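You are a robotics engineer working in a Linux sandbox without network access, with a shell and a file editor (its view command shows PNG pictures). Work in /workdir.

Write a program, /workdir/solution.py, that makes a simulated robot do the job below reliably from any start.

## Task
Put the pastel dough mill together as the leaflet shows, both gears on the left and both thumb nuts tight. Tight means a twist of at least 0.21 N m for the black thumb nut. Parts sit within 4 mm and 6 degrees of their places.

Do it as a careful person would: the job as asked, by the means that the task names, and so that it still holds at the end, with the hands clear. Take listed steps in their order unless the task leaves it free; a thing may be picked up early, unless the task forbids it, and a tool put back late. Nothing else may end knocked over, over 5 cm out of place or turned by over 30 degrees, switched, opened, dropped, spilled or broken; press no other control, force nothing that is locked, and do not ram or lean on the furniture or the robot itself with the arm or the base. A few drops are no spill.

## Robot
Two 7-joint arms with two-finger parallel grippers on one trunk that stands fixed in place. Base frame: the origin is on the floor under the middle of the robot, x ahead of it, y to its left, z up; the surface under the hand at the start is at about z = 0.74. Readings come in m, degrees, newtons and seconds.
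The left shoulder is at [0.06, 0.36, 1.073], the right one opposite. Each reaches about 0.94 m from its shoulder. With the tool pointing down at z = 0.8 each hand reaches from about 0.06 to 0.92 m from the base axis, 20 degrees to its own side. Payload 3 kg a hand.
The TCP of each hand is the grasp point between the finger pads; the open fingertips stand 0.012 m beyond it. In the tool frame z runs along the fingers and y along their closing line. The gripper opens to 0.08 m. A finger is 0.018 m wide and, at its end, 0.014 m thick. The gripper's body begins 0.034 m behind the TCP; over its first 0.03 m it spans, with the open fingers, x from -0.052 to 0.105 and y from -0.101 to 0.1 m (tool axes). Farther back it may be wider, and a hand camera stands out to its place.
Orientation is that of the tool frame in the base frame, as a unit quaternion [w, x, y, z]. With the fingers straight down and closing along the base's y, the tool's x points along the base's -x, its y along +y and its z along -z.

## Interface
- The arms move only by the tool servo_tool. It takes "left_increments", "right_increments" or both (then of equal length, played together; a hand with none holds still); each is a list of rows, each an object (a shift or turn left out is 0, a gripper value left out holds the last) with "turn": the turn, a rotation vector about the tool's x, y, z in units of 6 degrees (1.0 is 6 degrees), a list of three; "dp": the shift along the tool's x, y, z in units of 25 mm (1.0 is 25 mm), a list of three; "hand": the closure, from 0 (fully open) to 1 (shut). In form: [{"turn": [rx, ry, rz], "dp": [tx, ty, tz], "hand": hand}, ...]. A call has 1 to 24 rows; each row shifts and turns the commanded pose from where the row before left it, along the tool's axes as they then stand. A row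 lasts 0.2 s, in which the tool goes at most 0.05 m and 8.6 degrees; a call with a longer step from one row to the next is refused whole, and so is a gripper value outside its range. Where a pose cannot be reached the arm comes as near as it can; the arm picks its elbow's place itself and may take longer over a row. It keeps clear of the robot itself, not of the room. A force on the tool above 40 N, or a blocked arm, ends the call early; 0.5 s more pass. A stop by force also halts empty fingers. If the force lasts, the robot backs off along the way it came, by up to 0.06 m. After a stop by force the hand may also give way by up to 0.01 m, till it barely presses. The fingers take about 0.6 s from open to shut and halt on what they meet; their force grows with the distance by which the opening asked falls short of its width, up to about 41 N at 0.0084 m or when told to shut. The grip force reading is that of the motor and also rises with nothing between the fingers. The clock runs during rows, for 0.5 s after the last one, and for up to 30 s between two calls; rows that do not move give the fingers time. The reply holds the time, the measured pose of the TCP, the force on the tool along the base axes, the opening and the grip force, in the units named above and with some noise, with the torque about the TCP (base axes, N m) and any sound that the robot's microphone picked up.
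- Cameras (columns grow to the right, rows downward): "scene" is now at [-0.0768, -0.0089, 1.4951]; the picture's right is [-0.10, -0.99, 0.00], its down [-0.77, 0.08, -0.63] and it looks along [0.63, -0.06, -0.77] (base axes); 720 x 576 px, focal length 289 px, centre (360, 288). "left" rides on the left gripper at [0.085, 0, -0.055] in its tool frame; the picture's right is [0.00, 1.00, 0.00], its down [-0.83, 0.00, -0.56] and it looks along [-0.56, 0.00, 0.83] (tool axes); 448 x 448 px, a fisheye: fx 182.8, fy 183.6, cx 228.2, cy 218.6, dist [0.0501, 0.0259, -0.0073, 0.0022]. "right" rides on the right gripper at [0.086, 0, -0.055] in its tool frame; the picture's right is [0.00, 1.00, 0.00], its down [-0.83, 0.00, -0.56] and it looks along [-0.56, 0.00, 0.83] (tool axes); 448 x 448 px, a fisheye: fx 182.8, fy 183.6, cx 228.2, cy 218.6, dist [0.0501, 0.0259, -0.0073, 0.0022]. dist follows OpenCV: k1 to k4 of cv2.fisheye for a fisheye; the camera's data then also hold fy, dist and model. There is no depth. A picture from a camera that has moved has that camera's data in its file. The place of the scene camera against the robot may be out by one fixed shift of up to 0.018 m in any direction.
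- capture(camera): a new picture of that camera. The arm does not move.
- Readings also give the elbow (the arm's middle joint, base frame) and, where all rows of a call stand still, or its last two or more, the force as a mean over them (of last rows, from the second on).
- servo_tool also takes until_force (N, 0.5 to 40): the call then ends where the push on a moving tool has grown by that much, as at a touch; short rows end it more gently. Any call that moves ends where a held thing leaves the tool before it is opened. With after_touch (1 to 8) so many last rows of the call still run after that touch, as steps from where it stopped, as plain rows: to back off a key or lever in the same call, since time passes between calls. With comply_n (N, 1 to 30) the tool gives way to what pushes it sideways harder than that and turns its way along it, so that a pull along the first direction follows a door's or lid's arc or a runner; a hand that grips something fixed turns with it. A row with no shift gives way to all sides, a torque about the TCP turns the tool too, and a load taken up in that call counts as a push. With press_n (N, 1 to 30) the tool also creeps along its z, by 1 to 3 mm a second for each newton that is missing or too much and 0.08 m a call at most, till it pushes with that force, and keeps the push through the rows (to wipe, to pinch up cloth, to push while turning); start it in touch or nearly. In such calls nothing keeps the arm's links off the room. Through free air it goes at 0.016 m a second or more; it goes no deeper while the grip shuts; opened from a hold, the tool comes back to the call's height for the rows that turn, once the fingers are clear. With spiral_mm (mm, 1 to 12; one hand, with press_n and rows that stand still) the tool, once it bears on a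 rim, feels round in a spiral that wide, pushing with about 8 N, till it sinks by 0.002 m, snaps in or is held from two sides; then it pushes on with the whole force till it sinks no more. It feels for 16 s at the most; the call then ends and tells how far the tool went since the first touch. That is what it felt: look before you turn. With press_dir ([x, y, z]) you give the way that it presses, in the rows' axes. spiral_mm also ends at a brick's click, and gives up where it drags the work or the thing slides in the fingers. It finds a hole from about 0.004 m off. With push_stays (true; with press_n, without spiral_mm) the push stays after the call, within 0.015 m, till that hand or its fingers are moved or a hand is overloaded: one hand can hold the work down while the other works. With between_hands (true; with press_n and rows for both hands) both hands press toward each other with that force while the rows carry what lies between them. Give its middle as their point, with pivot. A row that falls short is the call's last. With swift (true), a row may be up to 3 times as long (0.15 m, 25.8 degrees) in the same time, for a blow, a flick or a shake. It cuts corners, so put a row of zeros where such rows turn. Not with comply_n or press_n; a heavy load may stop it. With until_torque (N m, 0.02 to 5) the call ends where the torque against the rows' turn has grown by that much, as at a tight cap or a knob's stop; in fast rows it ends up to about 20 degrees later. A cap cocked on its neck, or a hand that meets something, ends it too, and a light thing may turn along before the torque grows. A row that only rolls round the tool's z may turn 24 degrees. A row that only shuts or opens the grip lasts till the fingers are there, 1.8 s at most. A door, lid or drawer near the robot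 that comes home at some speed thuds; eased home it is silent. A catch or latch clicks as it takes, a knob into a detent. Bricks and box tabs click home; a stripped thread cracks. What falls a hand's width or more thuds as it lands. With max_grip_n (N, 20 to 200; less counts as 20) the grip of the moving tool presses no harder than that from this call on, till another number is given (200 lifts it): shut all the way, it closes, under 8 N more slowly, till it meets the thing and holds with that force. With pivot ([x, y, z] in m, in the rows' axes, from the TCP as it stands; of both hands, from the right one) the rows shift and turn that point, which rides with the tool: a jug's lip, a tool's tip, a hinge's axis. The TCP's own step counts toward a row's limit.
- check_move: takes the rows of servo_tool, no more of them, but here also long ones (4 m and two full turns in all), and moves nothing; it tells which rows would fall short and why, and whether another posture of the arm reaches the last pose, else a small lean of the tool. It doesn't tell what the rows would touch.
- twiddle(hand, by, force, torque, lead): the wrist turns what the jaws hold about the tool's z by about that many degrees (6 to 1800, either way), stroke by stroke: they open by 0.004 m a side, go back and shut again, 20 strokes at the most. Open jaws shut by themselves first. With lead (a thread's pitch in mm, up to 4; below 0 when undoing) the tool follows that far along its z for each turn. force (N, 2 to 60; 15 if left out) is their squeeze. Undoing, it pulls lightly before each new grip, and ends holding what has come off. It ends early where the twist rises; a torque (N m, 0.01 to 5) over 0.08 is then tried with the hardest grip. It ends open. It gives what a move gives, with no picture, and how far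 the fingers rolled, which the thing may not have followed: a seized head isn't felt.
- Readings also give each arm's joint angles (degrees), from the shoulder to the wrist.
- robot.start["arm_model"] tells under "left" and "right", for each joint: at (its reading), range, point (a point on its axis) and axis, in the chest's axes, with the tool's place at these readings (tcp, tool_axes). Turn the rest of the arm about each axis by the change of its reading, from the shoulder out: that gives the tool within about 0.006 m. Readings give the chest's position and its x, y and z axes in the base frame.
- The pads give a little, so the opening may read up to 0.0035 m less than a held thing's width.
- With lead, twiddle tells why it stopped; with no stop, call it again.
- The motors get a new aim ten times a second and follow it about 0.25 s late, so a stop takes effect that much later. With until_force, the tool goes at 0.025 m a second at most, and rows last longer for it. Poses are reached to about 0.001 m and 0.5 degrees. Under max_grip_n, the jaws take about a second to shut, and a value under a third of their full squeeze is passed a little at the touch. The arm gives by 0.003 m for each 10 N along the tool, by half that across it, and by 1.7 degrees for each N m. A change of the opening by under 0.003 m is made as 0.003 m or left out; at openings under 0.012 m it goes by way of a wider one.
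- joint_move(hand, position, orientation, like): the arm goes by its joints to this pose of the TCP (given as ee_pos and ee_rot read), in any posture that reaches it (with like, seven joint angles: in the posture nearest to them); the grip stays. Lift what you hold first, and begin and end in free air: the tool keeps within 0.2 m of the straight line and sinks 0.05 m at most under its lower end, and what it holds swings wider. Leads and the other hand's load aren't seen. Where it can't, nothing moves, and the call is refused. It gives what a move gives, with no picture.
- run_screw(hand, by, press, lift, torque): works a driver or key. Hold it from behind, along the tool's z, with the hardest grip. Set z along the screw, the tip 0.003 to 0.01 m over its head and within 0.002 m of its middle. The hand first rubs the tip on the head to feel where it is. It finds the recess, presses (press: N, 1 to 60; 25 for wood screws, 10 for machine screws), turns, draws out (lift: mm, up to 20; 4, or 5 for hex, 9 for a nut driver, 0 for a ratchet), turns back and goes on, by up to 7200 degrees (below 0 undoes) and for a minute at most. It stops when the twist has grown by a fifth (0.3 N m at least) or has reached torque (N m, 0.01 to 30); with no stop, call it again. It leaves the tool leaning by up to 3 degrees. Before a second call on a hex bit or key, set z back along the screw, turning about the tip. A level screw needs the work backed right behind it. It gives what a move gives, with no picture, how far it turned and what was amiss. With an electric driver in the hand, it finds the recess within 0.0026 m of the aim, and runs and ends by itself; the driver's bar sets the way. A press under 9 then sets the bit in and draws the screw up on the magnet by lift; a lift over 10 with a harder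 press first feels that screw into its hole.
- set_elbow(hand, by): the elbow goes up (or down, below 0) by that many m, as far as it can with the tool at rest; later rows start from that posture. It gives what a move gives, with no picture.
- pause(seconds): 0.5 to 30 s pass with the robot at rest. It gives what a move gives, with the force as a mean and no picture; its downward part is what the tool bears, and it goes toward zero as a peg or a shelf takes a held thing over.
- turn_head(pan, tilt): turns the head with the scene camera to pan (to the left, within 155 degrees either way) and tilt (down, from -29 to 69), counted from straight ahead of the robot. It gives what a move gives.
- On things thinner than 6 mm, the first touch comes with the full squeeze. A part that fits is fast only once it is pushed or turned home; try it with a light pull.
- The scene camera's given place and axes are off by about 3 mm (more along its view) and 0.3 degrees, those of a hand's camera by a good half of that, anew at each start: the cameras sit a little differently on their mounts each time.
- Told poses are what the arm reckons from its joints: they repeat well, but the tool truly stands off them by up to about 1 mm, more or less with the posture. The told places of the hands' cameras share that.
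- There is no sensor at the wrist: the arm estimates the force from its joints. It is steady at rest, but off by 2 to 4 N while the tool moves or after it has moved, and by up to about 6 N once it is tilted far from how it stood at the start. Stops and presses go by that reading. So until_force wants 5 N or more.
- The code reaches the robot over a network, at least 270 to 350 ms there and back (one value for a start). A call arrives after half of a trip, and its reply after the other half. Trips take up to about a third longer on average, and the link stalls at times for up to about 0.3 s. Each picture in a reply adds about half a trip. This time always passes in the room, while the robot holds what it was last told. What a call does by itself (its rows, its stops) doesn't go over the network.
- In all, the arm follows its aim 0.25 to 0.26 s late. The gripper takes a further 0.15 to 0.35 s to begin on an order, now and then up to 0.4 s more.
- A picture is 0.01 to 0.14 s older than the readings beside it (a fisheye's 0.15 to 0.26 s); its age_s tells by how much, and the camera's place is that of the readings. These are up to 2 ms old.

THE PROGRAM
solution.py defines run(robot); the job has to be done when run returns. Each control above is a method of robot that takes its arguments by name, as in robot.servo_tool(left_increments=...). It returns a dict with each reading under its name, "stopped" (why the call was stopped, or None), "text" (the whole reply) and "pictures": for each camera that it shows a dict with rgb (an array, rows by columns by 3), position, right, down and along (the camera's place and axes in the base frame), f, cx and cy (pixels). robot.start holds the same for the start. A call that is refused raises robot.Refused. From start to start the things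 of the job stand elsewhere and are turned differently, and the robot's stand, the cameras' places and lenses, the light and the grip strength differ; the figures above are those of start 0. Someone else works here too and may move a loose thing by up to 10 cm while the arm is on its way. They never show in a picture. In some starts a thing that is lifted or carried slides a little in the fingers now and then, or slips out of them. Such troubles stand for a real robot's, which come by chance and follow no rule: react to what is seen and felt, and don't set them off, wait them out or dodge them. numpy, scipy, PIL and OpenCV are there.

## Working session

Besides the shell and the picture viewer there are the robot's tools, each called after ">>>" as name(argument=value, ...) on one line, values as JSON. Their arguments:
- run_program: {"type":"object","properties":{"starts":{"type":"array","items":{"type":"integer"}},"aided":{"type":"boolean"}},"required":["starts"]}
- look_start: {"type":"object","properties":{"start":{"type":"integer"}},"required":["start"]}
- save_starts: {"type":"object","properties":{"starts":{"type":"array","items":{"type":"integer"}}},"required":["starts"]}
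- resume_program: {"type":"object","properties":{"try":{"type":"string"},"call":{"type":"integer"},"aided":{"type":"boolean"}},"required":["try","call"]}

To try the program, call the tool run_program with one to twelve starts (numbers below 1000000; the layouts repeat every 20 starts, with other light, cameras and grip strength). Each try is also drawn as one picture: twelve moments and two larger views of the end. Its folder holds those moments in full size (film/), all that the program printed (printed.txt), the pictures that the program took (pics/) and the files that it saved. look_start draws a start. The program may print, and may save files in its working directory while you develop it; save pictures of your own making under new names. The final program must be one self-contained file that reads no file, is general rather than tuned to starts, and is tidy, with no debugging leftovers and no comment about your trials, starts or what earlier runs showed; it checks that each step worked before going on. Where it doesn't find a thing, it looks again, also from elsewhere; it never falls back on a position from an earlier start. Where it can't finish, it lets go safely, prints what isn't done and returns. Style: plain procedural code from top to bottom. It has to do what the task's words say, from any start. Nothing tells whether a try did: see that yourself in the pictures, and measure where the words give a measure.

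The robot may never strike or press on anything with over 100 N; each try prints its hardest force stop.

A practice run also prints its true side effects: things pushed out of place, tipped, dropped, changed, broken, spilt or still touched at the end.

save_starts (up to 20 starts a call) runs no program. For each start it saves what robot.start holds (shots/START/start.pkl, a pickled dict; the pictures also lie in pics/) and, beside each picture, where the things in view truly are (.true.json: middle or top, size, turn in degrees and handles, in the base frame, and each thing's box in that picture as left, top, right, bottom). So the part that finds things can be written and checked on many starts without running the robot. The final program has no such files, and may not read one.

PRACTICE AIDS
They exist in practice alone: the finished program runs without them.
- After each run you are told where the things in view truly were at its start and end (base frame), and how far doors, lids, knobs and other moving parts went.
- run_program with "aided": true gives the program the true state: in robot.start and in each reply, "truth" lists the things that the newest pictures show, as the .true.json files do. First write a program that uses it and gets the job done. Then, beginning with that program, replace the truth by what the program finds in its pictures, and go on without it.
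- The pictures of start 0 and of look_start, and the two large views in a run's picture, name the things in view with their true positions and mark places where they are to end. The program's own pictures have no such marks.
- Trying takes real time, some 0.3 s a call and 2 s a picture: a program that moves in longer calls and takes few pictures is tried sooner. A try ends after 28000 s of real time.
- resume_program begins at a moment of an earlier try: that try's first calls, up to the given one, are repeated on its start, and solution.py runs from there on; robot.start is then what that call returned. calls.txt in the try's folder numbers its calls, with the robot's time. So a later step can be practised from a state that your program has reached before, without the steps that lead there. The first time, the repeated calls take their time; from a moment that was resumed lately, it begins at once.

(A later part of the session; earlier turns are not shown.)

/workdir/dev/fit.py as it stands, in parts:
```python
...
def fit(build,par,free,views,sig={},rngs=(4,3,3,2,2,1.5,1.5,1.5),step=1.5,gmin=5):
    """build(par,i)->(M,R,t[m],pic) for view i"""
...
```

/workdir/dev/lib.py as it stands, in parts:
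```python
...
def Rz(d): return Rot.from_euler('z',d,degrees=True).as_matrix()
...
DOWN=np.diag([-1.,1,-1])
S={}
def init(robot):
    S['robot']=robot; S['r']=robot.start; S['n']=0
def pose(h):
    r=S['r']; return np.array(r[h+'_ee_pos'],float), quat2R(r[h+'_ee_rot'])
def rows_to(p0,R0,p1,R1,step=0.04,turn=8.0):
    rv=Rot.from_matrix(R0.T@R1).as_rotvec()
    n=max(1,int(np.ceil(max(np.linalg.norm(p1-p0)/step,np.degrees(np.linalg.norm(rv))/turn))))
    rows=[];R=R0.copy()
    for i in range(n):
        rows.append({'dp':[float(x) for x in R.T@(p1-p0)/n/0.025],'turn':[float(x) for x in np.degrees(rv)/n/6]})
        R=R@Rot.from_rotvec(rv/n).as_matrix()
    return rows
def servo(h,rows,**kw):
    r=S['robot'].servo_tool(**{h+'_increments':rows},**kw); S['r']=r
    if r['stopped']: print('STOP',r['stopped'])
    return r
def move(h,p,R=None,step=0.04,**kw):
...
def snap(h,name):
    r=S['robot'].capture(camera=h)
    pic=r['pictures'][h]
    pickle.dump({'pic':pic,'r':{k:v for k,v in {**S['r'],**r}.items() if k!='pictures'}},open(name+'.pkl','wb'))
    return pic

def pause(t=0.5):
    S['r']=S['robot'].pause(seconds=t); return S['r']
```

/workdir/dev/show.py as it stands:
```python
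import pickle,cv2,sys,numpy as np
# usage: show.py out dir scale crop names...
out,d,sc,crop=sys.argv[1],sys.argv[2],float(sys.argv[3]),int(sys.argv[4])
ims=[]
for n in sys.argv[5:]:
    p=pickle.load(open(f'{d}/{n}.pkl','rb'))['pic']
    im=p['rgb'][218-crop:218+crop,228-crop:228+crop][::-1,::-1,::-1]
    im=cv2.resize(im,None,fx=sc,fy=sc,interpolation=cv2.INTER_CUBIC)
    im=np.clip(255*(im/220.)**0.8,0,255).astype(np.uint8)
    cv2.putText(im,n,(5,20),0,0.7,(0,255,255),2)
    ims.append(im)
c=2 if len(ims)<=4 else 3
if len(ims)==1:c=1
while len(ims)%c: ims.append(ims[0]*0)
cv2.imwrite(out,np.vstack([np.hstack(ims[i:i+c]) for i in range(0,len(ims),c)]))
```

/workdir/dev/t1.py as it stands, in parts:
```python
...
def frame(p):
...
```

View /workdir/viz/a.png

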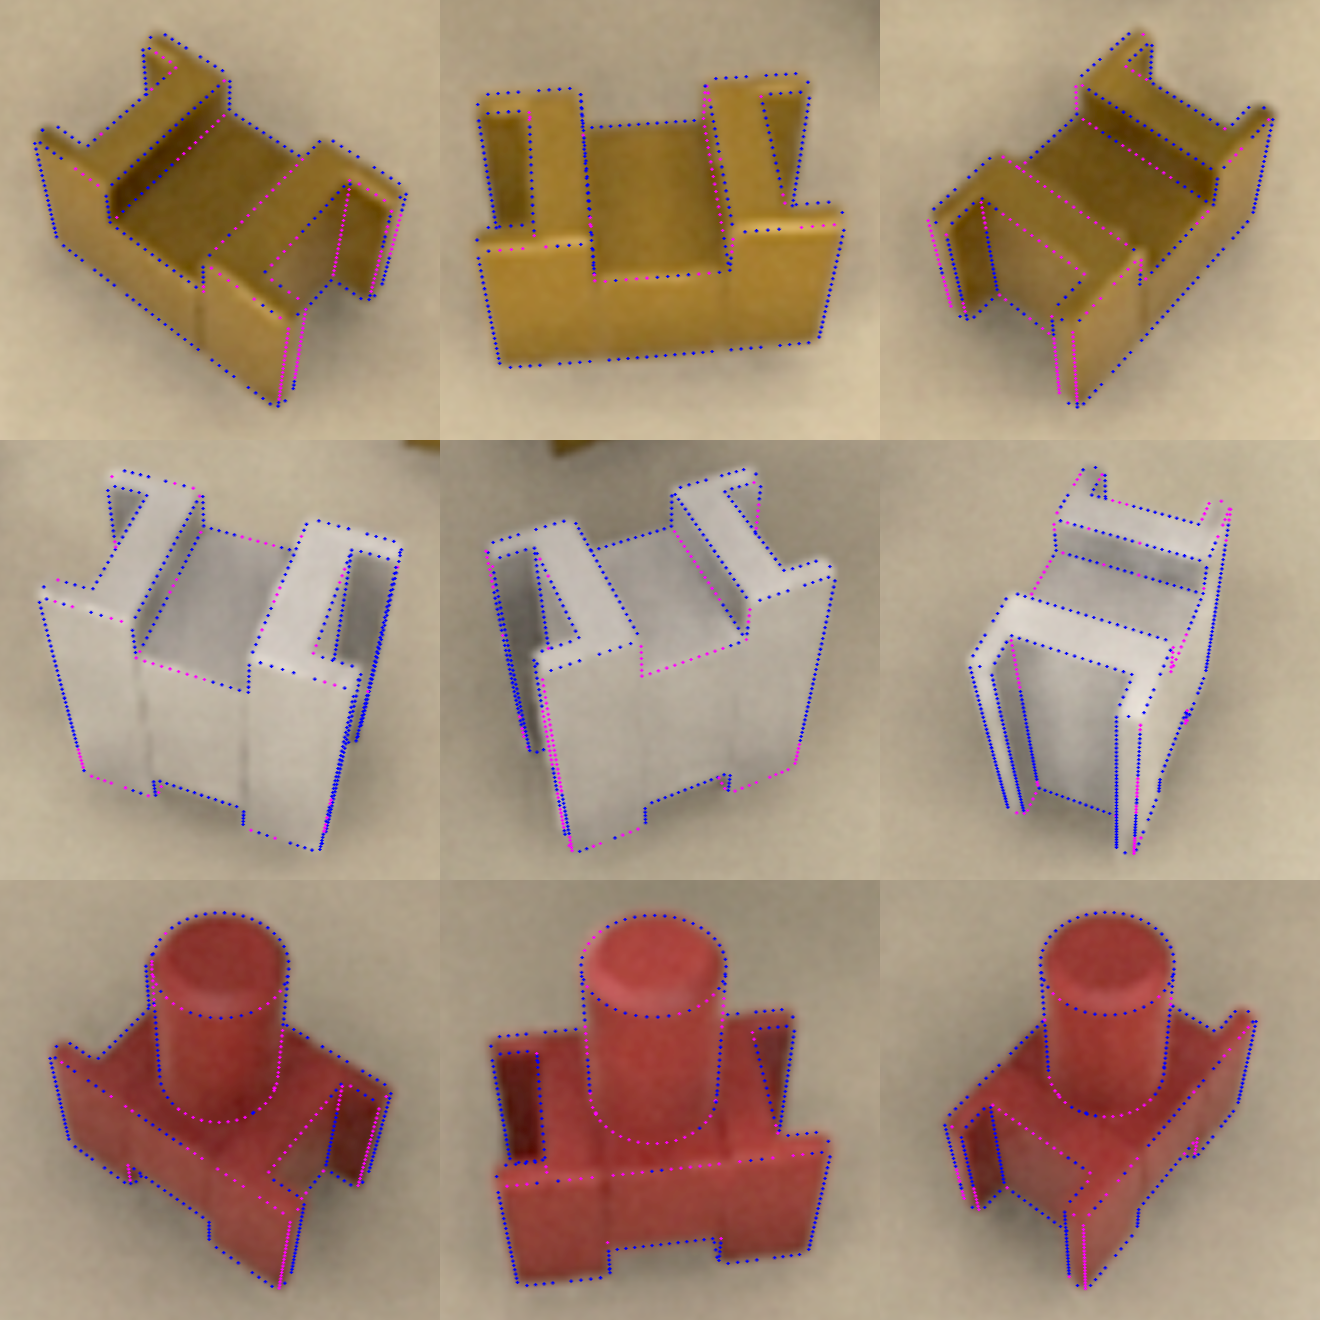

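View /workdir/viz/b.png

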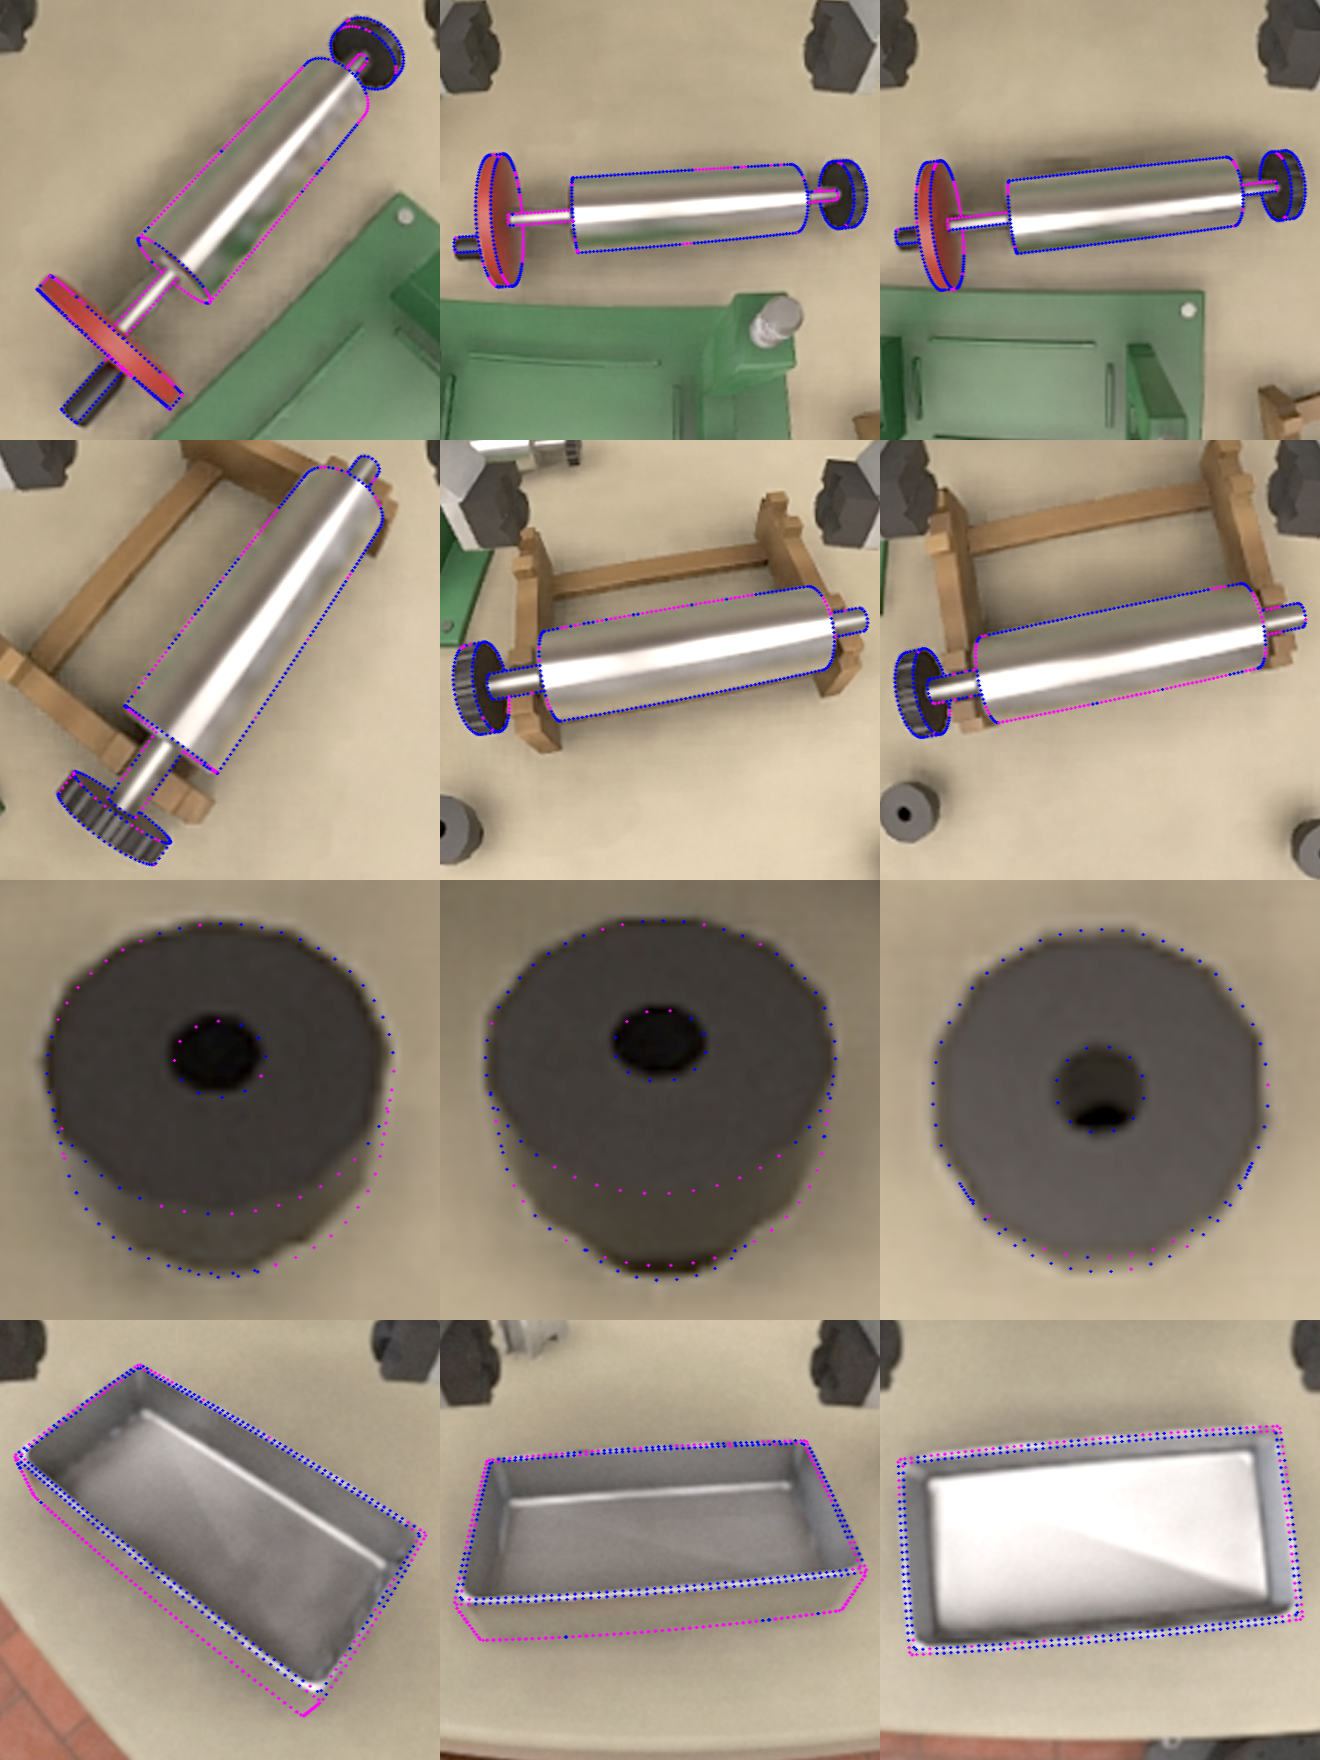

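```bash
cd /workdir
cat > dev/x5.py <<'E'
def run(robot):
    init(robot)
    pickle.dump(robot.start['truth'],open('truth0.pkl','wb'))
    import io,contextlib
    with contextlib.redirect_stdout(io.StringIO()):
        for h,s in (('left',1),('right',-1)):
            p,R=pose(h); move(h,[p[0],p[1],max(p[2],1.05)]); move(h,[0.43,s*0.36,1.05],DOWN)
        for h,s in (('left',1),('right',-1)):
            for k,(x,y) in enumerate([(0.43,0.36),(0.68,0.30),(0.66,0.04),(0.43,0.1)]):
                if k: move(h,[x,s*y,1.05],DOWN)
                pause(0.5); snap(h,'s%s%d'%(h[0],k))
            move(h,[0.35,s*0.5,1.05],DOWN)
    if robot.start['left_ee_pos'][0]==0.5829:
        for tgt,R in [([0.845,-0.111,0.77],Rz(-44)@DOWN),([0.56,0.05,0.77],Rz(-86)@DOWN),([0.56,0.05,0.77],Rz(-110)@DOWN),([0.8,-0.1,0.77],DOWN),([0.56,-0.05,0.77],DOWN)]:
            p,R0=pose('right')
            r=robot.check_move(right_increments=rows_to(p,R0,np.array(tgt),R,0.2,40)); print({k:v for k,v in r.items()})
E
cat dev/lib.py dev/x5.py > solution.py
```

```text
(no output)
```

>>> run_program(starts=[0], aided=true)

```text
start 0: the program ran to its end; ended at 44 s after 33 calls; force stops 0; side effects: none; picture: runs/007_start0/film.png
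truly, at the start (base frame, m): flour pan middle [0.372, 0.304, 0.751], turned -85.0 degrees; bottom bearing middle [0.49, 0.195, 0.751], turned 35.0 degrees; bottom bearing middle [0.546, 0.167, 0.751], turned 28.0 degrees; hand wheel roller middle [0.667, -0.099, 0.769], turned 97.0 degrees; spacer block middle [0.401, 0.182, 0.761], turned -156.0 degrees; spacer block middle [0.521, 0.374, 0.761], turned -116.0 degrees; plain roller middle [0.471, -0.295, 0.78], turned -78.0 degrees; top bearing middle [0.632, 0.18, 0.761], turned -107.0 degrees; top bearing middle [0.599, 0.286, 0.761], turned 8.0 degrees; top plate middle [0.429, -0.052, 0.758], turned -91.0 degrees; black thumb nut middle [0.391, -0.191, 0.752], turned -162.0 degrees; black thumb nut middle [0.369, -0.409, 0.752], turned -163.0 degrees; leaflet middle [0.797, 0.285, 0.873], turned -94.0 degrees; roller rest middle [0.511, -0.293, 0.761], turned -78.0 degrees; wooden rest middle [0.429, -0.052, 0.747], turned -91.0 degrees
truly, at the end (base frame, m): flour pan middle [0.372, 0.304, 0.751], turned -85.0 degrees; bottom bearing middle [0.49, 0.195, 0.751], turned 35.0 degrees; bottom bearing middle [0.546, 0.167, 0.751], turned 28.0 degrees; hand wheel roller middle [0.667, -0.099, 0.769], turned 97.0 degrees; spacer block middle [0.401, 0.182, 0.761], turned -156.0 degrees; spacer block middle [0.521, 0.374, 0.761], turned -116.0 degrees; plain roller middle [0.471, -0.295, 0.78], turned -78.0 degrees; top bearing middle [0.632, 0.18, 0.761], turned -107.0 degrees; top bearing middle [0.599, 0.286, 0.761], turned 8.0 degrees; top plate middle [0.429, -0.052, 0.758], turned -91.0 degrees; black thumb nut middle [0.391, -0.191, 0.752], turned -162.0 degrees; black thumb nut middle [0.369, -0.409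, 0.752], turned -163.0 degrees; roller rest middle [0.511, -0.293, 0.761], turned -78.0 degrees
'yaw': -91.0, 'tilt': 0, 'foot_top_z': [0.754, 0.762]}, {'name': 'black thumb nut', 'centre': [0.391, -0.191, 0.752], 'size': [0.032, 0.032, 0.025], 'yaw': -162.0, 'tilt': 0, 'foot_top_z': [0.74, 0.765]}, {'name': 'black thumb nut', 'centre': [0.369, -0.409, 0.752], 'size': [0.032, 0.032, 0.025], 'yaw': -163.0, 'tilt': 0, 'foot_top_z': [0.74, 0.765]}, {'name': 'roller rest', 'centre': [0.511, -0.293, 0.761], 'size': [0.162, 0.124, 0.043], 'yaw': -78.0, 'tilt': 0, 'foot_top_z': [0.74, 0.783]}], 'pictures': {}}
{'stopped': None, 'text': 'every row is in reach', 'every row is in reach': '', 'truth': [{'name': 'flour pan', 'centre': [0.372, 0.304, 0.751], 'size': [0.11, 0.056, 0.022], 'yaw': -85.0, 'tilt': 0, 'foot_top_z': [0.74, 0.762]}, {'name': 'bottom bearing', 'centre': [0.49, 0.195, 0.751], 'size': [0.021, 0.036, 0.022], 'yaw': 35.0, 'tilt': 0, 'foot_top_z': [0.74, 0.762]}, {'name': 'bottom bearing', 'centre': [0.546, 0.167, 0.751], 'size': [0.021, 0.036, 0.022], 'yaw': 28.0, 'tilt': 0, 'foot_top_z': [0.74, 0.762]}, {'name': 'hand wheel roller', 'centre': [0.667, -0.099, 0.769], 'size': [0.234, 0.069, 0.069], 'yaw': 97.0, 'tilt': 4, 'foot_top_z': [0.725, 0.812]}, {'name': 'spacer block', 'centre': [0.401, 0.182, 0.761], 'size': [0.021, 0.036, 0.042], 'yaw': -156.0, 'tilt': 0, 'foot_top_z': [0.74, 0.782]}, {'name': 'spacer block', 'centre': [0.521, 0.374, 0.761], 'size': [0.021, 0.036, 0.042], 'yaw': -116.0, 'tilt': 0, 'foot_top_z': [0.74, 0.782]}, {'name': 'plain roller', 'centre': [0.471, -0.295, 0.78], 'size': [0.187, 0.04, 0.04], 'yaw': -78.0, 'tilt': 0, 'foot_top_z': [0.76, 0.8]}, {'name': 'top bearing', 'centre': [0.632, 0.18, 0.761], 'size': [0.021, 0.036, 0.043], 'yaw':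 -107.0, 'tilt': 0, 'foot_top_z': [0.74, 0.783]}, {'name': 'top bearing', 'centre': [0.599, 0.286, 0.761], 'size': [0.021, 0.036, 0.043], 'yaw': 8.0, 'tilt': 0, 'foot_top_z': [0.74, 0.783]}, {'name': 'top plate', 'centre': [0.429, -0.052, 0.758], 'size': [0.184, 0.058, 0.008], 'yaw': -91.0, 'tilt': 0, 'foot_top_z': [0.754, 0.762]}, {'name': 'black thumb nut', 'centre': [0.391, -0.191, 0.752], 'size': [0.032, 0.032, 0.025], 'yaw': -162.0, 'tilt': 0, 'foot_top_z': [0.74, 0.765]}, {'name': 'black thumb nut', 'centre': [0.369, -0.409, 0.752], 'size': [0.032, 0.032, 0.025], 'yaw': -163.0, 'tilt': 0, 'foot_top_z': [0.74, 0.765]}, {'name': 'roller rest', 'centre': [0.511, -0.293, 0.761], 'size': [0.162, 0.124, 0.043], 'yaw': -78.0, 'tilt': 0, 'foot_top_z': [0.74, 0.783]}], 'pictures': {}}
```

```bash
cd /workdir; cut -c1-700 runs/007_start0/printed.txt | sed "s/'truth.*//"; python3 dev/show.py viz/a.png runs/007_start0 1.15 218 sl0 sl1 sl2 sr0 sr1 sr2
```

```text
{'stopped': None, 'text': 'right hand would fall short: row 4 (row 4: the arm is stretched; short by 0.027 m and 2.0 degrees; no clear posture reaches the last pose from here)', 'right hand would fall short': 'row 4 (row 4: the arm is stretched; short by 0.027 m and 2.0 degrees; no clear posture reaches the last pose from here)', 
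{'stopped': None, 'text': 'every row is in reach', 'every row is in reach': '', 
{'stopped': None, 'text': 'every row is in reach', 'every row is in reach': '', 
{'stopped': None, 'text': 'every row is in reach', 'every row is in reach': '', 
{'stopped': None, 'text': 'every row is in reach', 'every row is in reach': '', 
```

View /workdir/viz/a.png

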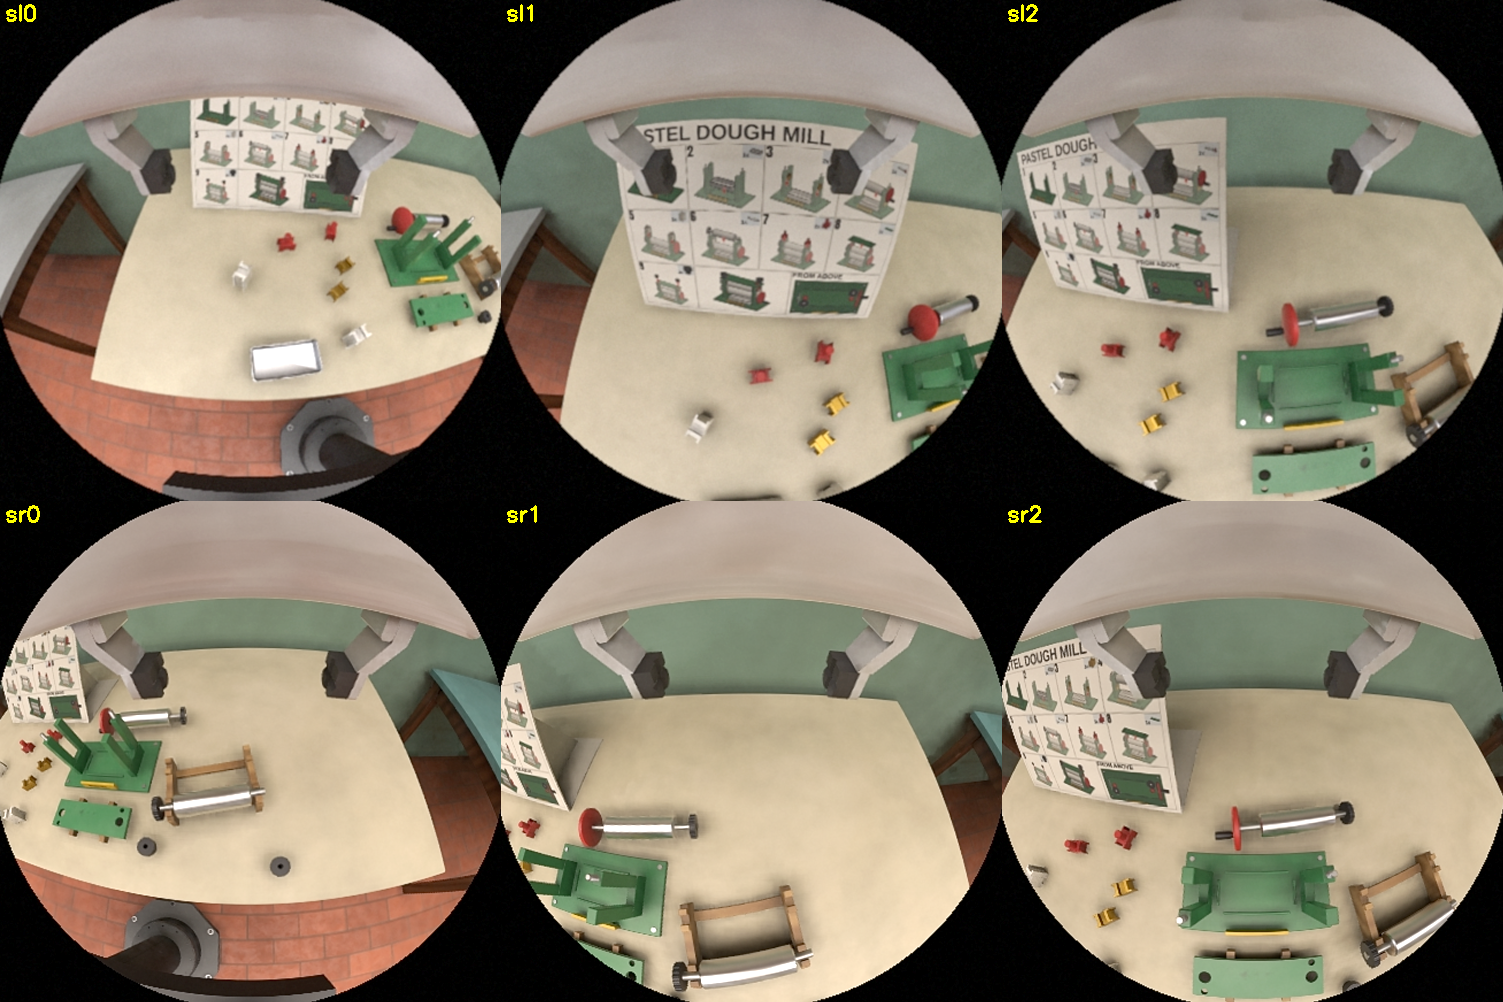

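```bash
cd /workdir; cat > dev/x6.py <<'E'
def run(robot):
    init(robot)
    import io,contextlib
    F=np.array([558.1,-50.45,0])
    def W(p): return np.array(p,float)/1000+[0,0,0.74]
    def go(h,p,yaw=None,step=0.04,fine=0,**kw):
        R=Rz(yaw)@DOWN if yaw is not None else S[h+'R']; S[h+'R']=R
        errs=[]
        for i in range(fine+1):
            with contextlib.redirect_stdout(io.StringIO()): r=move(h,W(p),R,step,**kw)
            e=(pose(h)[0]-W(p))*1000; errs.append(np.round(e,1).tolist())
            if r['stopped']: print('  STOP',p,r['stopped'],e)
            if np.abs(e).max()<0.25 or r['stopped']: break
        if fine: print('  fine',errs)
        return r
    def grip(h,w,**kw):
        r=servo(h,[{'hand':float(np.clip(1-w/80,0,1))}]*1,**kw); print('  grip',w,r[h+'_width'],r[h+'_finger_force'],r['clock'],r['text'].split('clock')[0]); return r
    def pick(h,name,p,yaw,w):
        print(name)
        go(h,[p[0],p[1],200],yaw); grip(h,w); snap(h,name+'_a')
        go(h,[p[0],p[1],p[2]+50]); pause(); snap(h,name+'_b')
        go(h,[p[0],p[1],p[2]],step=0.01,fine=1,until_force=10); snap(h,name+'_c')
        grip(h,0); pause(); snap(h,name+'_d')
        go(h,[p[0],p[1],200],step=0.025); r=pause(); print('  F',r[h+'_wrist_force'],r[h+'_wrist_torque'],r[h+'_width']); snap(h,name+'_e')
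    def place(h,name,p,yaw,zh,w,via=None):
        p=F+p
        if via is not None: go(h,[p[0],p[1],200],via)
        go(h,[p[0],p[1],200],yaw)
        go(h,[p[0],p[1],zh],step=0.02,fine=3); snap(h,name+'_f')
        r=go(h,p,step=0.005,until_force=8); print('  down',np.round((pose(h)[0]-W(p))*1000,1),r[h+'_wrist_force'],r['clock'])
        snap(h,name+'_g')
        if w is None: return
        grip(h,w); r=pause(); print('  ',r['text'].split('clock')[0]); snap(h,name+'_h')
        go(h,[p[0],p[1],200],step=0.015); pause(); snap(h,name+'_i')
    go('right',[350,-500,310],0)
    a=np.radians(-84.8)
    pick('left','pan',[371.9-12*np.cos(a),303.7-12*np.sin(a),20],-84.8,76)
    place('left','pan',[0,12,26.5],-90,160,66)
    pick('left','bb0',[490.25,194.7,22],34.6-90,40); place('left','bb0',[0,75,113],0,152,34)
    pick('left','bb1',[546,167,22],28-90,40); place('left','bb1',[0,-75,113],0,152,34)
    go('left',[350,500,310],0)
    a=np.radians(97.2); c=np.array([667.1,-99.8])+(-17+12)*np.array([np.cos(a),np.sin(a)])
    pick('right','hw',[c[0],c[1],26.5],97.2-180,60); place('right','hw',[0,-12,60],90,150,56)
    go('right',[350,-500,310],0)
    pick('left','sp0',[400.95,182,38],-155.6+90,40); place('left','sp0',[0,75,113],0,168,34)
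    pick('left','sp1',[521,374,38],-116+90,40); place('left','sp1',[0,-75,113],0,168,34)
    go('left',[350,500,310],0)
    a=np.radians(-78.35); c=np.array([471.2,-295.2])+(6.5+12)*np.array([np.cos(a),np.sin(a)])
    pick('right','pr',[c[0],c[1],39.5],-78.35+180,60); place('right','pr',[0,-12,102],90,150,56)
    go('right',[350,-500,310],0)
    pick('left','tb0',[599,285.6,19],7.6-90,40); place('left','tb0',[0,75,121.5],0,150,34)
    pick('left','tb1',[632,180,19],-107+90,40); place('left','tb1',[0,-75,121.5],0,150,34)
    pick('left','tp',[429.2,-52.8,19],-90.6,76); place('left','tp',[0,0,131],-90,154,72)
    go('left',[350,500,310],0)
    for k,(p,q) in enumerate([([390.9,-191.1,24.5],[22,-75,0]),([369,-409,24.5],[-22,75,0])]):
        pick('right','nut%d'%k,p,0,50); place('right','nut%d'%k,np.array(q)+[0,0,158],0,172,None)
        for i in range(4):
            r=robot.twiddle(hand='right',by=1800,force=15,torque=0.3,lead=1.25); S['r']=r
            print('  tw',r['stopped'],r['text'].split('clock')[0],r['clock'],r['right_ee_pos'],r['right_width']); snap('right','nut%d_t%d'%(k,i))
            if r['stopped'] or i>=1: break
        p=pose('right')[0]*1000
        go('right',[p[0],p[1],220]); pause(); snap('right','nut%d_i'%k)
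    go('right',[350,-500,310],0)
E
cat dev/lib.py dev/x6.py > solution.py
```

```text
(no output)
```

>>> run_program(starts=[0], aided=true)

```text
start 0: the program ran to its end; ended at 738 s after 345 calls; force stops 1, the hardest at 72 N; side effects: none; picture: runs/008_start0/film.png
truly, at the start (base frame, m): flour pan middle [0.372, 0.304, 0.751], turned -85.0 degrees; bottom bearing middle [0.49, 0.195, 0.751], turned 35.0 degrees; bottom bearing middle [0.546, 0.167, 0.751], turned 28.0 degrees; hand wheel roller middle [0.667, -0.099, 0.769], turned 97.0 degrees; spacer block middle [0.401, 0.182, 0.761], turned -156.0 degrees; spacer block middle [0.521, 0.374, 0.761], turned -116.0 degrees; plain roller middle [0.471, -0.295, 0.78], turned -78.0 degrees; top bearing middle [0.632, 0.18, 0.761], turned -107.0 degrees; top bearing middle [0.599, 0.286, 0.761], turned 8.0 degrees; top plate middle [0.429, -0.052, 0.758], turned -91.0 degrees; black thumb nut middle [0.391, -0.191, 0.752], turned -162.0 degrees; black thumb nut middle [0.369, -0.409, 0.752], turned -163.0 degrees; leaflet middle [0.797, 0.285, 0.873], turned -94.0 degrees; roller rest middle [0.511, -0.293, 0.761], turned -78.0 degrees; wooden rest middle [0.429, -0.052, 0.747], turned -91.0 degrees
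truly, at the end (base frame, m): flour pan middle [0.559, -0.05, 0.759], turned -90.0 degrees; bottom bearing middle [0.558, -0.125, 0.791], turned 90.0 degrees; hand wheel roller middle [0.667, -0.099, 0.769], turned 97.0 degrees; spacer block middle [0.208, 0.013, 0.057], turned -156.0 degrees; spacer block middle [0.511, 0.332, 0.751], turned -163.0 degrees; plain roller middle [0.558, -0.041, 0.802], turned -90.0 degrees; top bearing middle [0.593, -0.236, 0.751], turned 51.0 degrees; top bearing middle [0.558, 0.025, 0.823], turned 90.0 degrees; top plate middle [0.428, -0.051, 0.758], turned -99.0 degrees; black thumb nut middle [0.58, -0.125, 0.889], turned 124.0 degrees; black thumb nut middle [0.536, 0.025, 0.889], turned 104.0 degrees; roller rest middle [0.511, -0.293, 0.761], turned -78.0 degrees
4 0.034 0.0 238.0 
   
pr
  grip 60 0.0601 0.1 253.7 
  fine [[0.8, 0.7, -0.8], [-0.6, 0.0, 0.5]]
  grip 0 0.0394 41.3 264.1 
  F [0.1, -1.9, -3.4] [0.03, -0.17, -0.01] 0.0392
  fine [[-0.3, 0.3, -0.7], [0.8, 0.3, 0.3], [-0.3, -0.9, 0.3], [-0.3, 0.3, 0.5]]
  down [ 0.7  0.2 -0.1] [0.9, -1.1, -2.4] 280.0
  grip 56 0.0562 0.1 281.9 
   
tb0
  grip 40 0.04 0.0 296.4 
  fine [[0.1, -0.2, 0.2]]
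  grip 0 0.0209 40.9 305.2 
  F [-0.6, -2.1, -0.8] [0.4, -0.04, -0.14] 0.0209
  fine [[0.0, 0.3, -0.6], [0.1, -0.1, -0.2]]
  down [ 0.  -0.   0.8] [-0.7, -0.2, 1.5] 319.4
  grip 34 0.0338 0.1 321.4 
   
tb1
  grip 40 0.0398 0.1 330.1 
  fine [[-0.2, 0.2, 0.0]]
  grip 0 0.0209 41.3 338.8 
  F [-1.7, -1.1, -1.6] [0.1, -0.21, -0.25] 0.0209
  fine [[12.9, 52.9, 50.2], [12.7, 52.9, 49.1], [12.5, 52.8, 49.1], [13.5, 51.5, 47.9]]
  down [13.4 51.5 75.4] [-1.1, -0.9, 1.7] 353.3
  grip 34 0.0338 0.0 355.1 
   
tp
  grip 76 0.0758 0.1 365.3 
  fine [[0.5, 0.3, -0.1], [0.5, 0.3, -0.4]]
  grip 0 0.0577 40.8 375.6 
  STOP [429.2, -52.8, 200] stopped in row 8 (left hand): the held thing left the tool; the commanded pose is now the measured one [ -0.1   0.3 -14.3]
  F [-0.5, -1.5, -0.7] [0.34, -0.04, -0.12] 0.0
  fine [[0.0, -0.1, -0.1]]
  down [-0.1 -0.1 -0.7] [-1.0, -1.7, -0.3] 386.8
  grip 72 0.0722 0.0 389.0 
   
nut0
  grip 50 0.0502 0.1 402.9 
  fine [[-0.4, 0.1, -0.6], [0.8, 0.0, -0.4]]
  grip 0 0.0305 40.7 413.4 
  F [0.9, -0.6, -2.0] [0.21, 0.1, 0.18] 0.0305
  fine [[-0.9, 0.6, -0.1], [0.8, -0.5, -0.4], [-0.7, -0.5, -0.4], [0.5, 0.5, 0.7]]
  STOP [ 580.1  -125.45  158.  ] stopped in row 3 (right hand): the force on the tool changed by as much as was asked; the commanded pose now lies on the row's line, as far along as the tool got [ 0.6   0.35 10.1 ]
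  down [ 0.6  0.4 10.1] [0.5, -0.9, 0.4] 427.8
  tw None  493.9 [0.58, -0.1253, 0.9055] 0.0476
  tw None  559.1 [0.5801, -0.1252, 0.9034] 0.0476
nut1
  grip 50 0.0506 0.1 569.7 
  fine [[0.8, -0.3, -0.4], [-0.1, 0.1, -0.2]]
  grip 0 0.0304 41.0 580.0 
  F [0.1, -0.8, -1.1] [0.14, -0.01, 0.04] 0.0304
  fine [[-0.2, -1.4, -0.2], [-0.2, 0.3, -0.1], [1.1, 0.1, 0.2], [-0.8, 0.2, -0.2]]
  STOP [536.1   24.55 158.  ] stopped in row 3 (right hand): the force on the tool changed by as much as was asked; the commanded pose now lies on the row's line, as far along as the tool got [-0.4   0.45  9.9 ]
  down [-0.4  0.5  9.9] [0.3, -1.5, 1.1] 595.6
  tw None  662.3 [0.5357, 0.0245, 0.9047] 0.0478
  tw None  728.1 [0.5359, 0.025, 0.9026] 0.0476
```

```bash
cd /workdir; head -c 5200 runs/008_start0/printed.txt | grep -v '^ *$' | cut -c1-260
```

```text
pan
  grip 76 0.076 0.1 6.8 
  fine [[-0.3, -0.5, 0.3], [-0.3, -0.5, 0.2]]
  grip 0 0.0554 41.7 16.9 
  F [-0.6, -1.0, -1.5] [0.27, -0.05, -0.12] 0.0554
  fine [[-0.7, 0.1, 0.3], [0.5, -0.3, 0.2], [-0.8, 0.3, 0.1], [0.4, 0.1, -0.3]]
  STOP [558.1  -38.45  26.5 ] stopped in row 3 (left hand): the force on the tool changed by as much as was asked; the commanded pose now lies on the row's line, as far along as the tool got [ 0.9  -0.85  5.3 ]
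  down [ 0.9 -0.8  5.3] [-2.4, -0.7, 2.0] 38.4
  grip 66 0.0664 0.1 40.1 
bb0
  grip 40 0.0404 0.0 50.5 
  fine [[0.3, 0.3, -0.6], [-0.5, 0.6, 1.1]]
  grip 0 0.0209 40.6 60.1 
  F [-1.8, -1.2, -1.5] [0.2, -0.06, -0.13] 0.0209
  fine [[0.4, 0.9, 0.6], [0.1, -0.2, -0.2]]
  down [ 0.   0.3 -0.9] [-0.4, -0.4, -0.6] 73.9
  grip 34 0.0338 0.1 75.7 
bb1
  grip 40 0.0398 0.0 85.2 
  fine [[0.5, -0.2, -0.5], [-0.3, 0.0, -0.5]]
  grip 0 0.021 40.8 96.6 
  F [-1.4, 0.3, -1.2] [0.01, 0.02, -0.06] 0.021
  fine [[0.0, -0.1, 0.2]]
  down [-0.1 -0.3 -0.7] [-1.6, 0.0, 0.4] 110.0
  grip 34 0.034 0.0 112.0 
hw
  grip 60 0.06 0.0 127.3 
  STOP [np.float64(667.7266661678216), np.float64(-104.76057350657238), 76.5] stopped in row 4 (right hand): the force on the tool passed its limit at 72 N (the readings are from after the stop); the commanded pose is now the measured one [-0.22666617 -0.53942
  STOP [np.float64(667.7266661678216), np.float64(-104.76057350657238), 26.5] stopped in row 2 (right hand): the force on the tool changed by as much as was asked; the commanded pose now lies on the row's line, as far along as the tool got [ 0.27333383 -0.5394
  fine [[0.3, -0.5, 84.1]]
  grip 0 0.0 29.6 135.0 
  F [-0.7, -1.5, -1.0] [0.11, 0.03, 0.16] 0.0
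  fine [[-0.5, 0.4, -0.4], [0.5, 0.3, 1.2], [-0.8, -0.6, -0.4], [0.4, 0.2, -0.4]]
  down [ 0.4  0.2 -0.1] [-0.6, -1.3, 0.8] 154.9
  grip 56 0.0562 0.0 156.9 
sp0
  grip 40 0.04 0.0 171.6 
  fine [[-0.3, 0.0, -0.3], [-0.5, 0.0, -0.2]]
  grip 0 0.0208 40.9 181.2 
  F [-0.7, -1.3, -1.4] [0.25, -0.06, -0.17] 0.0208
  STOP [np.float64(558.1), np.float64(24.549999999999997), 200] stopped in row 3 (left hand): the held thing left the tool; the commanded pose is now the measured one [-107.3   107.25    0.4 ]
  fine [[-0.2, -0.6, -0.2], [-0.5, -0.0, 0.0], [0.9, 0.7, -0.1], [-0.4, -0.6, 0.0]]
  down [-0.3 -0.   0. ] [-1.3, -0.5, 1.5] 197.6
  grip 34 0.034 0.0 199.5 
sp1
  grip 40 0.04 0.1 209.3 
  fine [[0.1, -0.6, 0.8], [0.1, -0.2, -0.2]]
  grip 0 0.0208 41.0 218.8 
  STOP [521, 374, 200] stopped in row 7 (left hand): the held thing left the tool; the commanded pose is now the measured one [-0.5  0.3 -9.1]
  F [-0.5, 0.2, -1.9] [0.09, 0.01, -0.15] 0.0
  fine [[-0.1, 0.2, 0.4], [0.0, -0.0, 0.6], [-0.2, 0.2, -0.7], [0.8, 0.2, 0.4]]
  down [-0.6 -0.5 -0.1] [-0.8, -0.6, 0.0] 236.1
  grip 34 0.034 0.0 238.0 
pr
  grip 60 0.0601 0.1 253.7 
  fine [[0.8, 0.7, -0.8], [-0.6, 0.0, 0.5]]
  grip 0 0.0394 41.3 264.1 
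  F [0.1, -1.9, -3.4] [0.03, -0.17, -0.01] 0.0392
  fine [[-0.3, 0.3, -0.7], [0.8, 0.3, 0.3], [-0.3, -0.9, 0.3], [-0.3, 0.3, 0.5]]
  down [ 0.7  0.2 -0.1] [0.9, -1.1, -2.4] 280.0
  grip 56 0.0562 0.1 281.9 
tb0
  grip 40 0.04 0.0 296.4 
  fine [[0.1, -0.2, 0.2]]
  grip 0 0.0209 40.9 305.2 
  F [-0.6, -2.1, -0.8] [0.4, -0.04, -0.14] 0.0209
  fine [[0.0, 0.3, -0.6], [0.1, -0.1, -0.2]]
  down [ 0.  -0.   0.8] [-0.7, -0.2, 1.5] 319.4
  grip 34 0.0338 0.1 321.4 
tb1
  grip 40 0.0398 0.1 330.1 
  fine [[-0.2, 0.2, 0.0]]
  grip 0 0.0209 41.3 338.8 
  F [-1.7, -1.1, -1.6] [0.1, -0.21, -0.25] 0.0209
  fine [[12.9, 52.9, 50.2], [12.7, 52.9, 49.1], [12.5, 52.8, 49.1], [13.5, 51.5, 47.9]]
  down [13.4 51.5 75.4] [-1.1, -0.9, 1.7] 353.3
  grip 34 0.0338 0.0 355.1 
tp
  grip 76 0.0758 0.1 365.3 
  fine [[0.5, 0.3, -0.1], [0.5, 0.3, -0.4]]
  grip 0 0.0577 40.8 375.6 
  STOP [429.2, -52.8, 200] stopped in row 8 (left hand): the held thing left the tool; the commanded pose is now the measured one [ -0.1   0.3 -14.3]
  F [-0.5, -1.5, -0.7] [0.34, -0.04, -0.12] 0.0
  fine [[0.0, -0.1, -0.1]]
  down [-0.1 -0.1 -0.7] [-1.0, -1.7, -0.3] 386.8
  grip 72 0.0722 0.0 389.0 
nut0
  grip 50 0.0502 0.1 402.9 
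  fine [[-0.4, 0.1, -0.6], [0.8, 0.0, -0.4]]
  grip 0 0.0305 40.7 413.4 
  F [0.9, -0.6, -2.0] [0.21, 0.1, 0.18] 0.0305
  fine [[-0.9, 0.6, -0.1], [0.8, -0.5, -0.4], [-0.7, -0.5, -0.4], [0.5, 0.5, 0.7]]
  STOP [ 580.1  -125.45  158.  ] stopped in row 3 (right hand): the force on the tool changed by as much as was asked; the commanded pose now lies on the row's line, as far along as the tool got [ 0.6   0.35 10.1 ]
  down [ 0.6  0.4 10.1] [0.5, -0.9, 0.4] 427.8
  tw None  493.9 [0.58, -0.1253, 0.9055] 0.0476
  tw None  559.1 [0.5801, -0.1252, 0.9034] 0.0476
nut1
  grip 50 0.0506 0.1 569.7 
  fine [[0.8, -0.3, -0.4], [-0.1, 0.1, -0.2]]
  grip 0 0.0304 41.0 580.0 
  F [0.1, -0.8, -1.1] [0.14, -0.01, 0.04] 0.0304
  fine [[-0.2, -1.4, -0.2], [-0.2, 0.3, -0.1], [1.1, 0.1, 0.2], [-0.8, 0.2, -0.2]]
  STOP [536.1   24.55 158.  ] stopped in row 3 (right hand): the force on the tool changed by as much as was asked; the commanded pose now lies on the row's line, as far along as the tool got [-0.4   0.45  9.9 ]
  down [-
```

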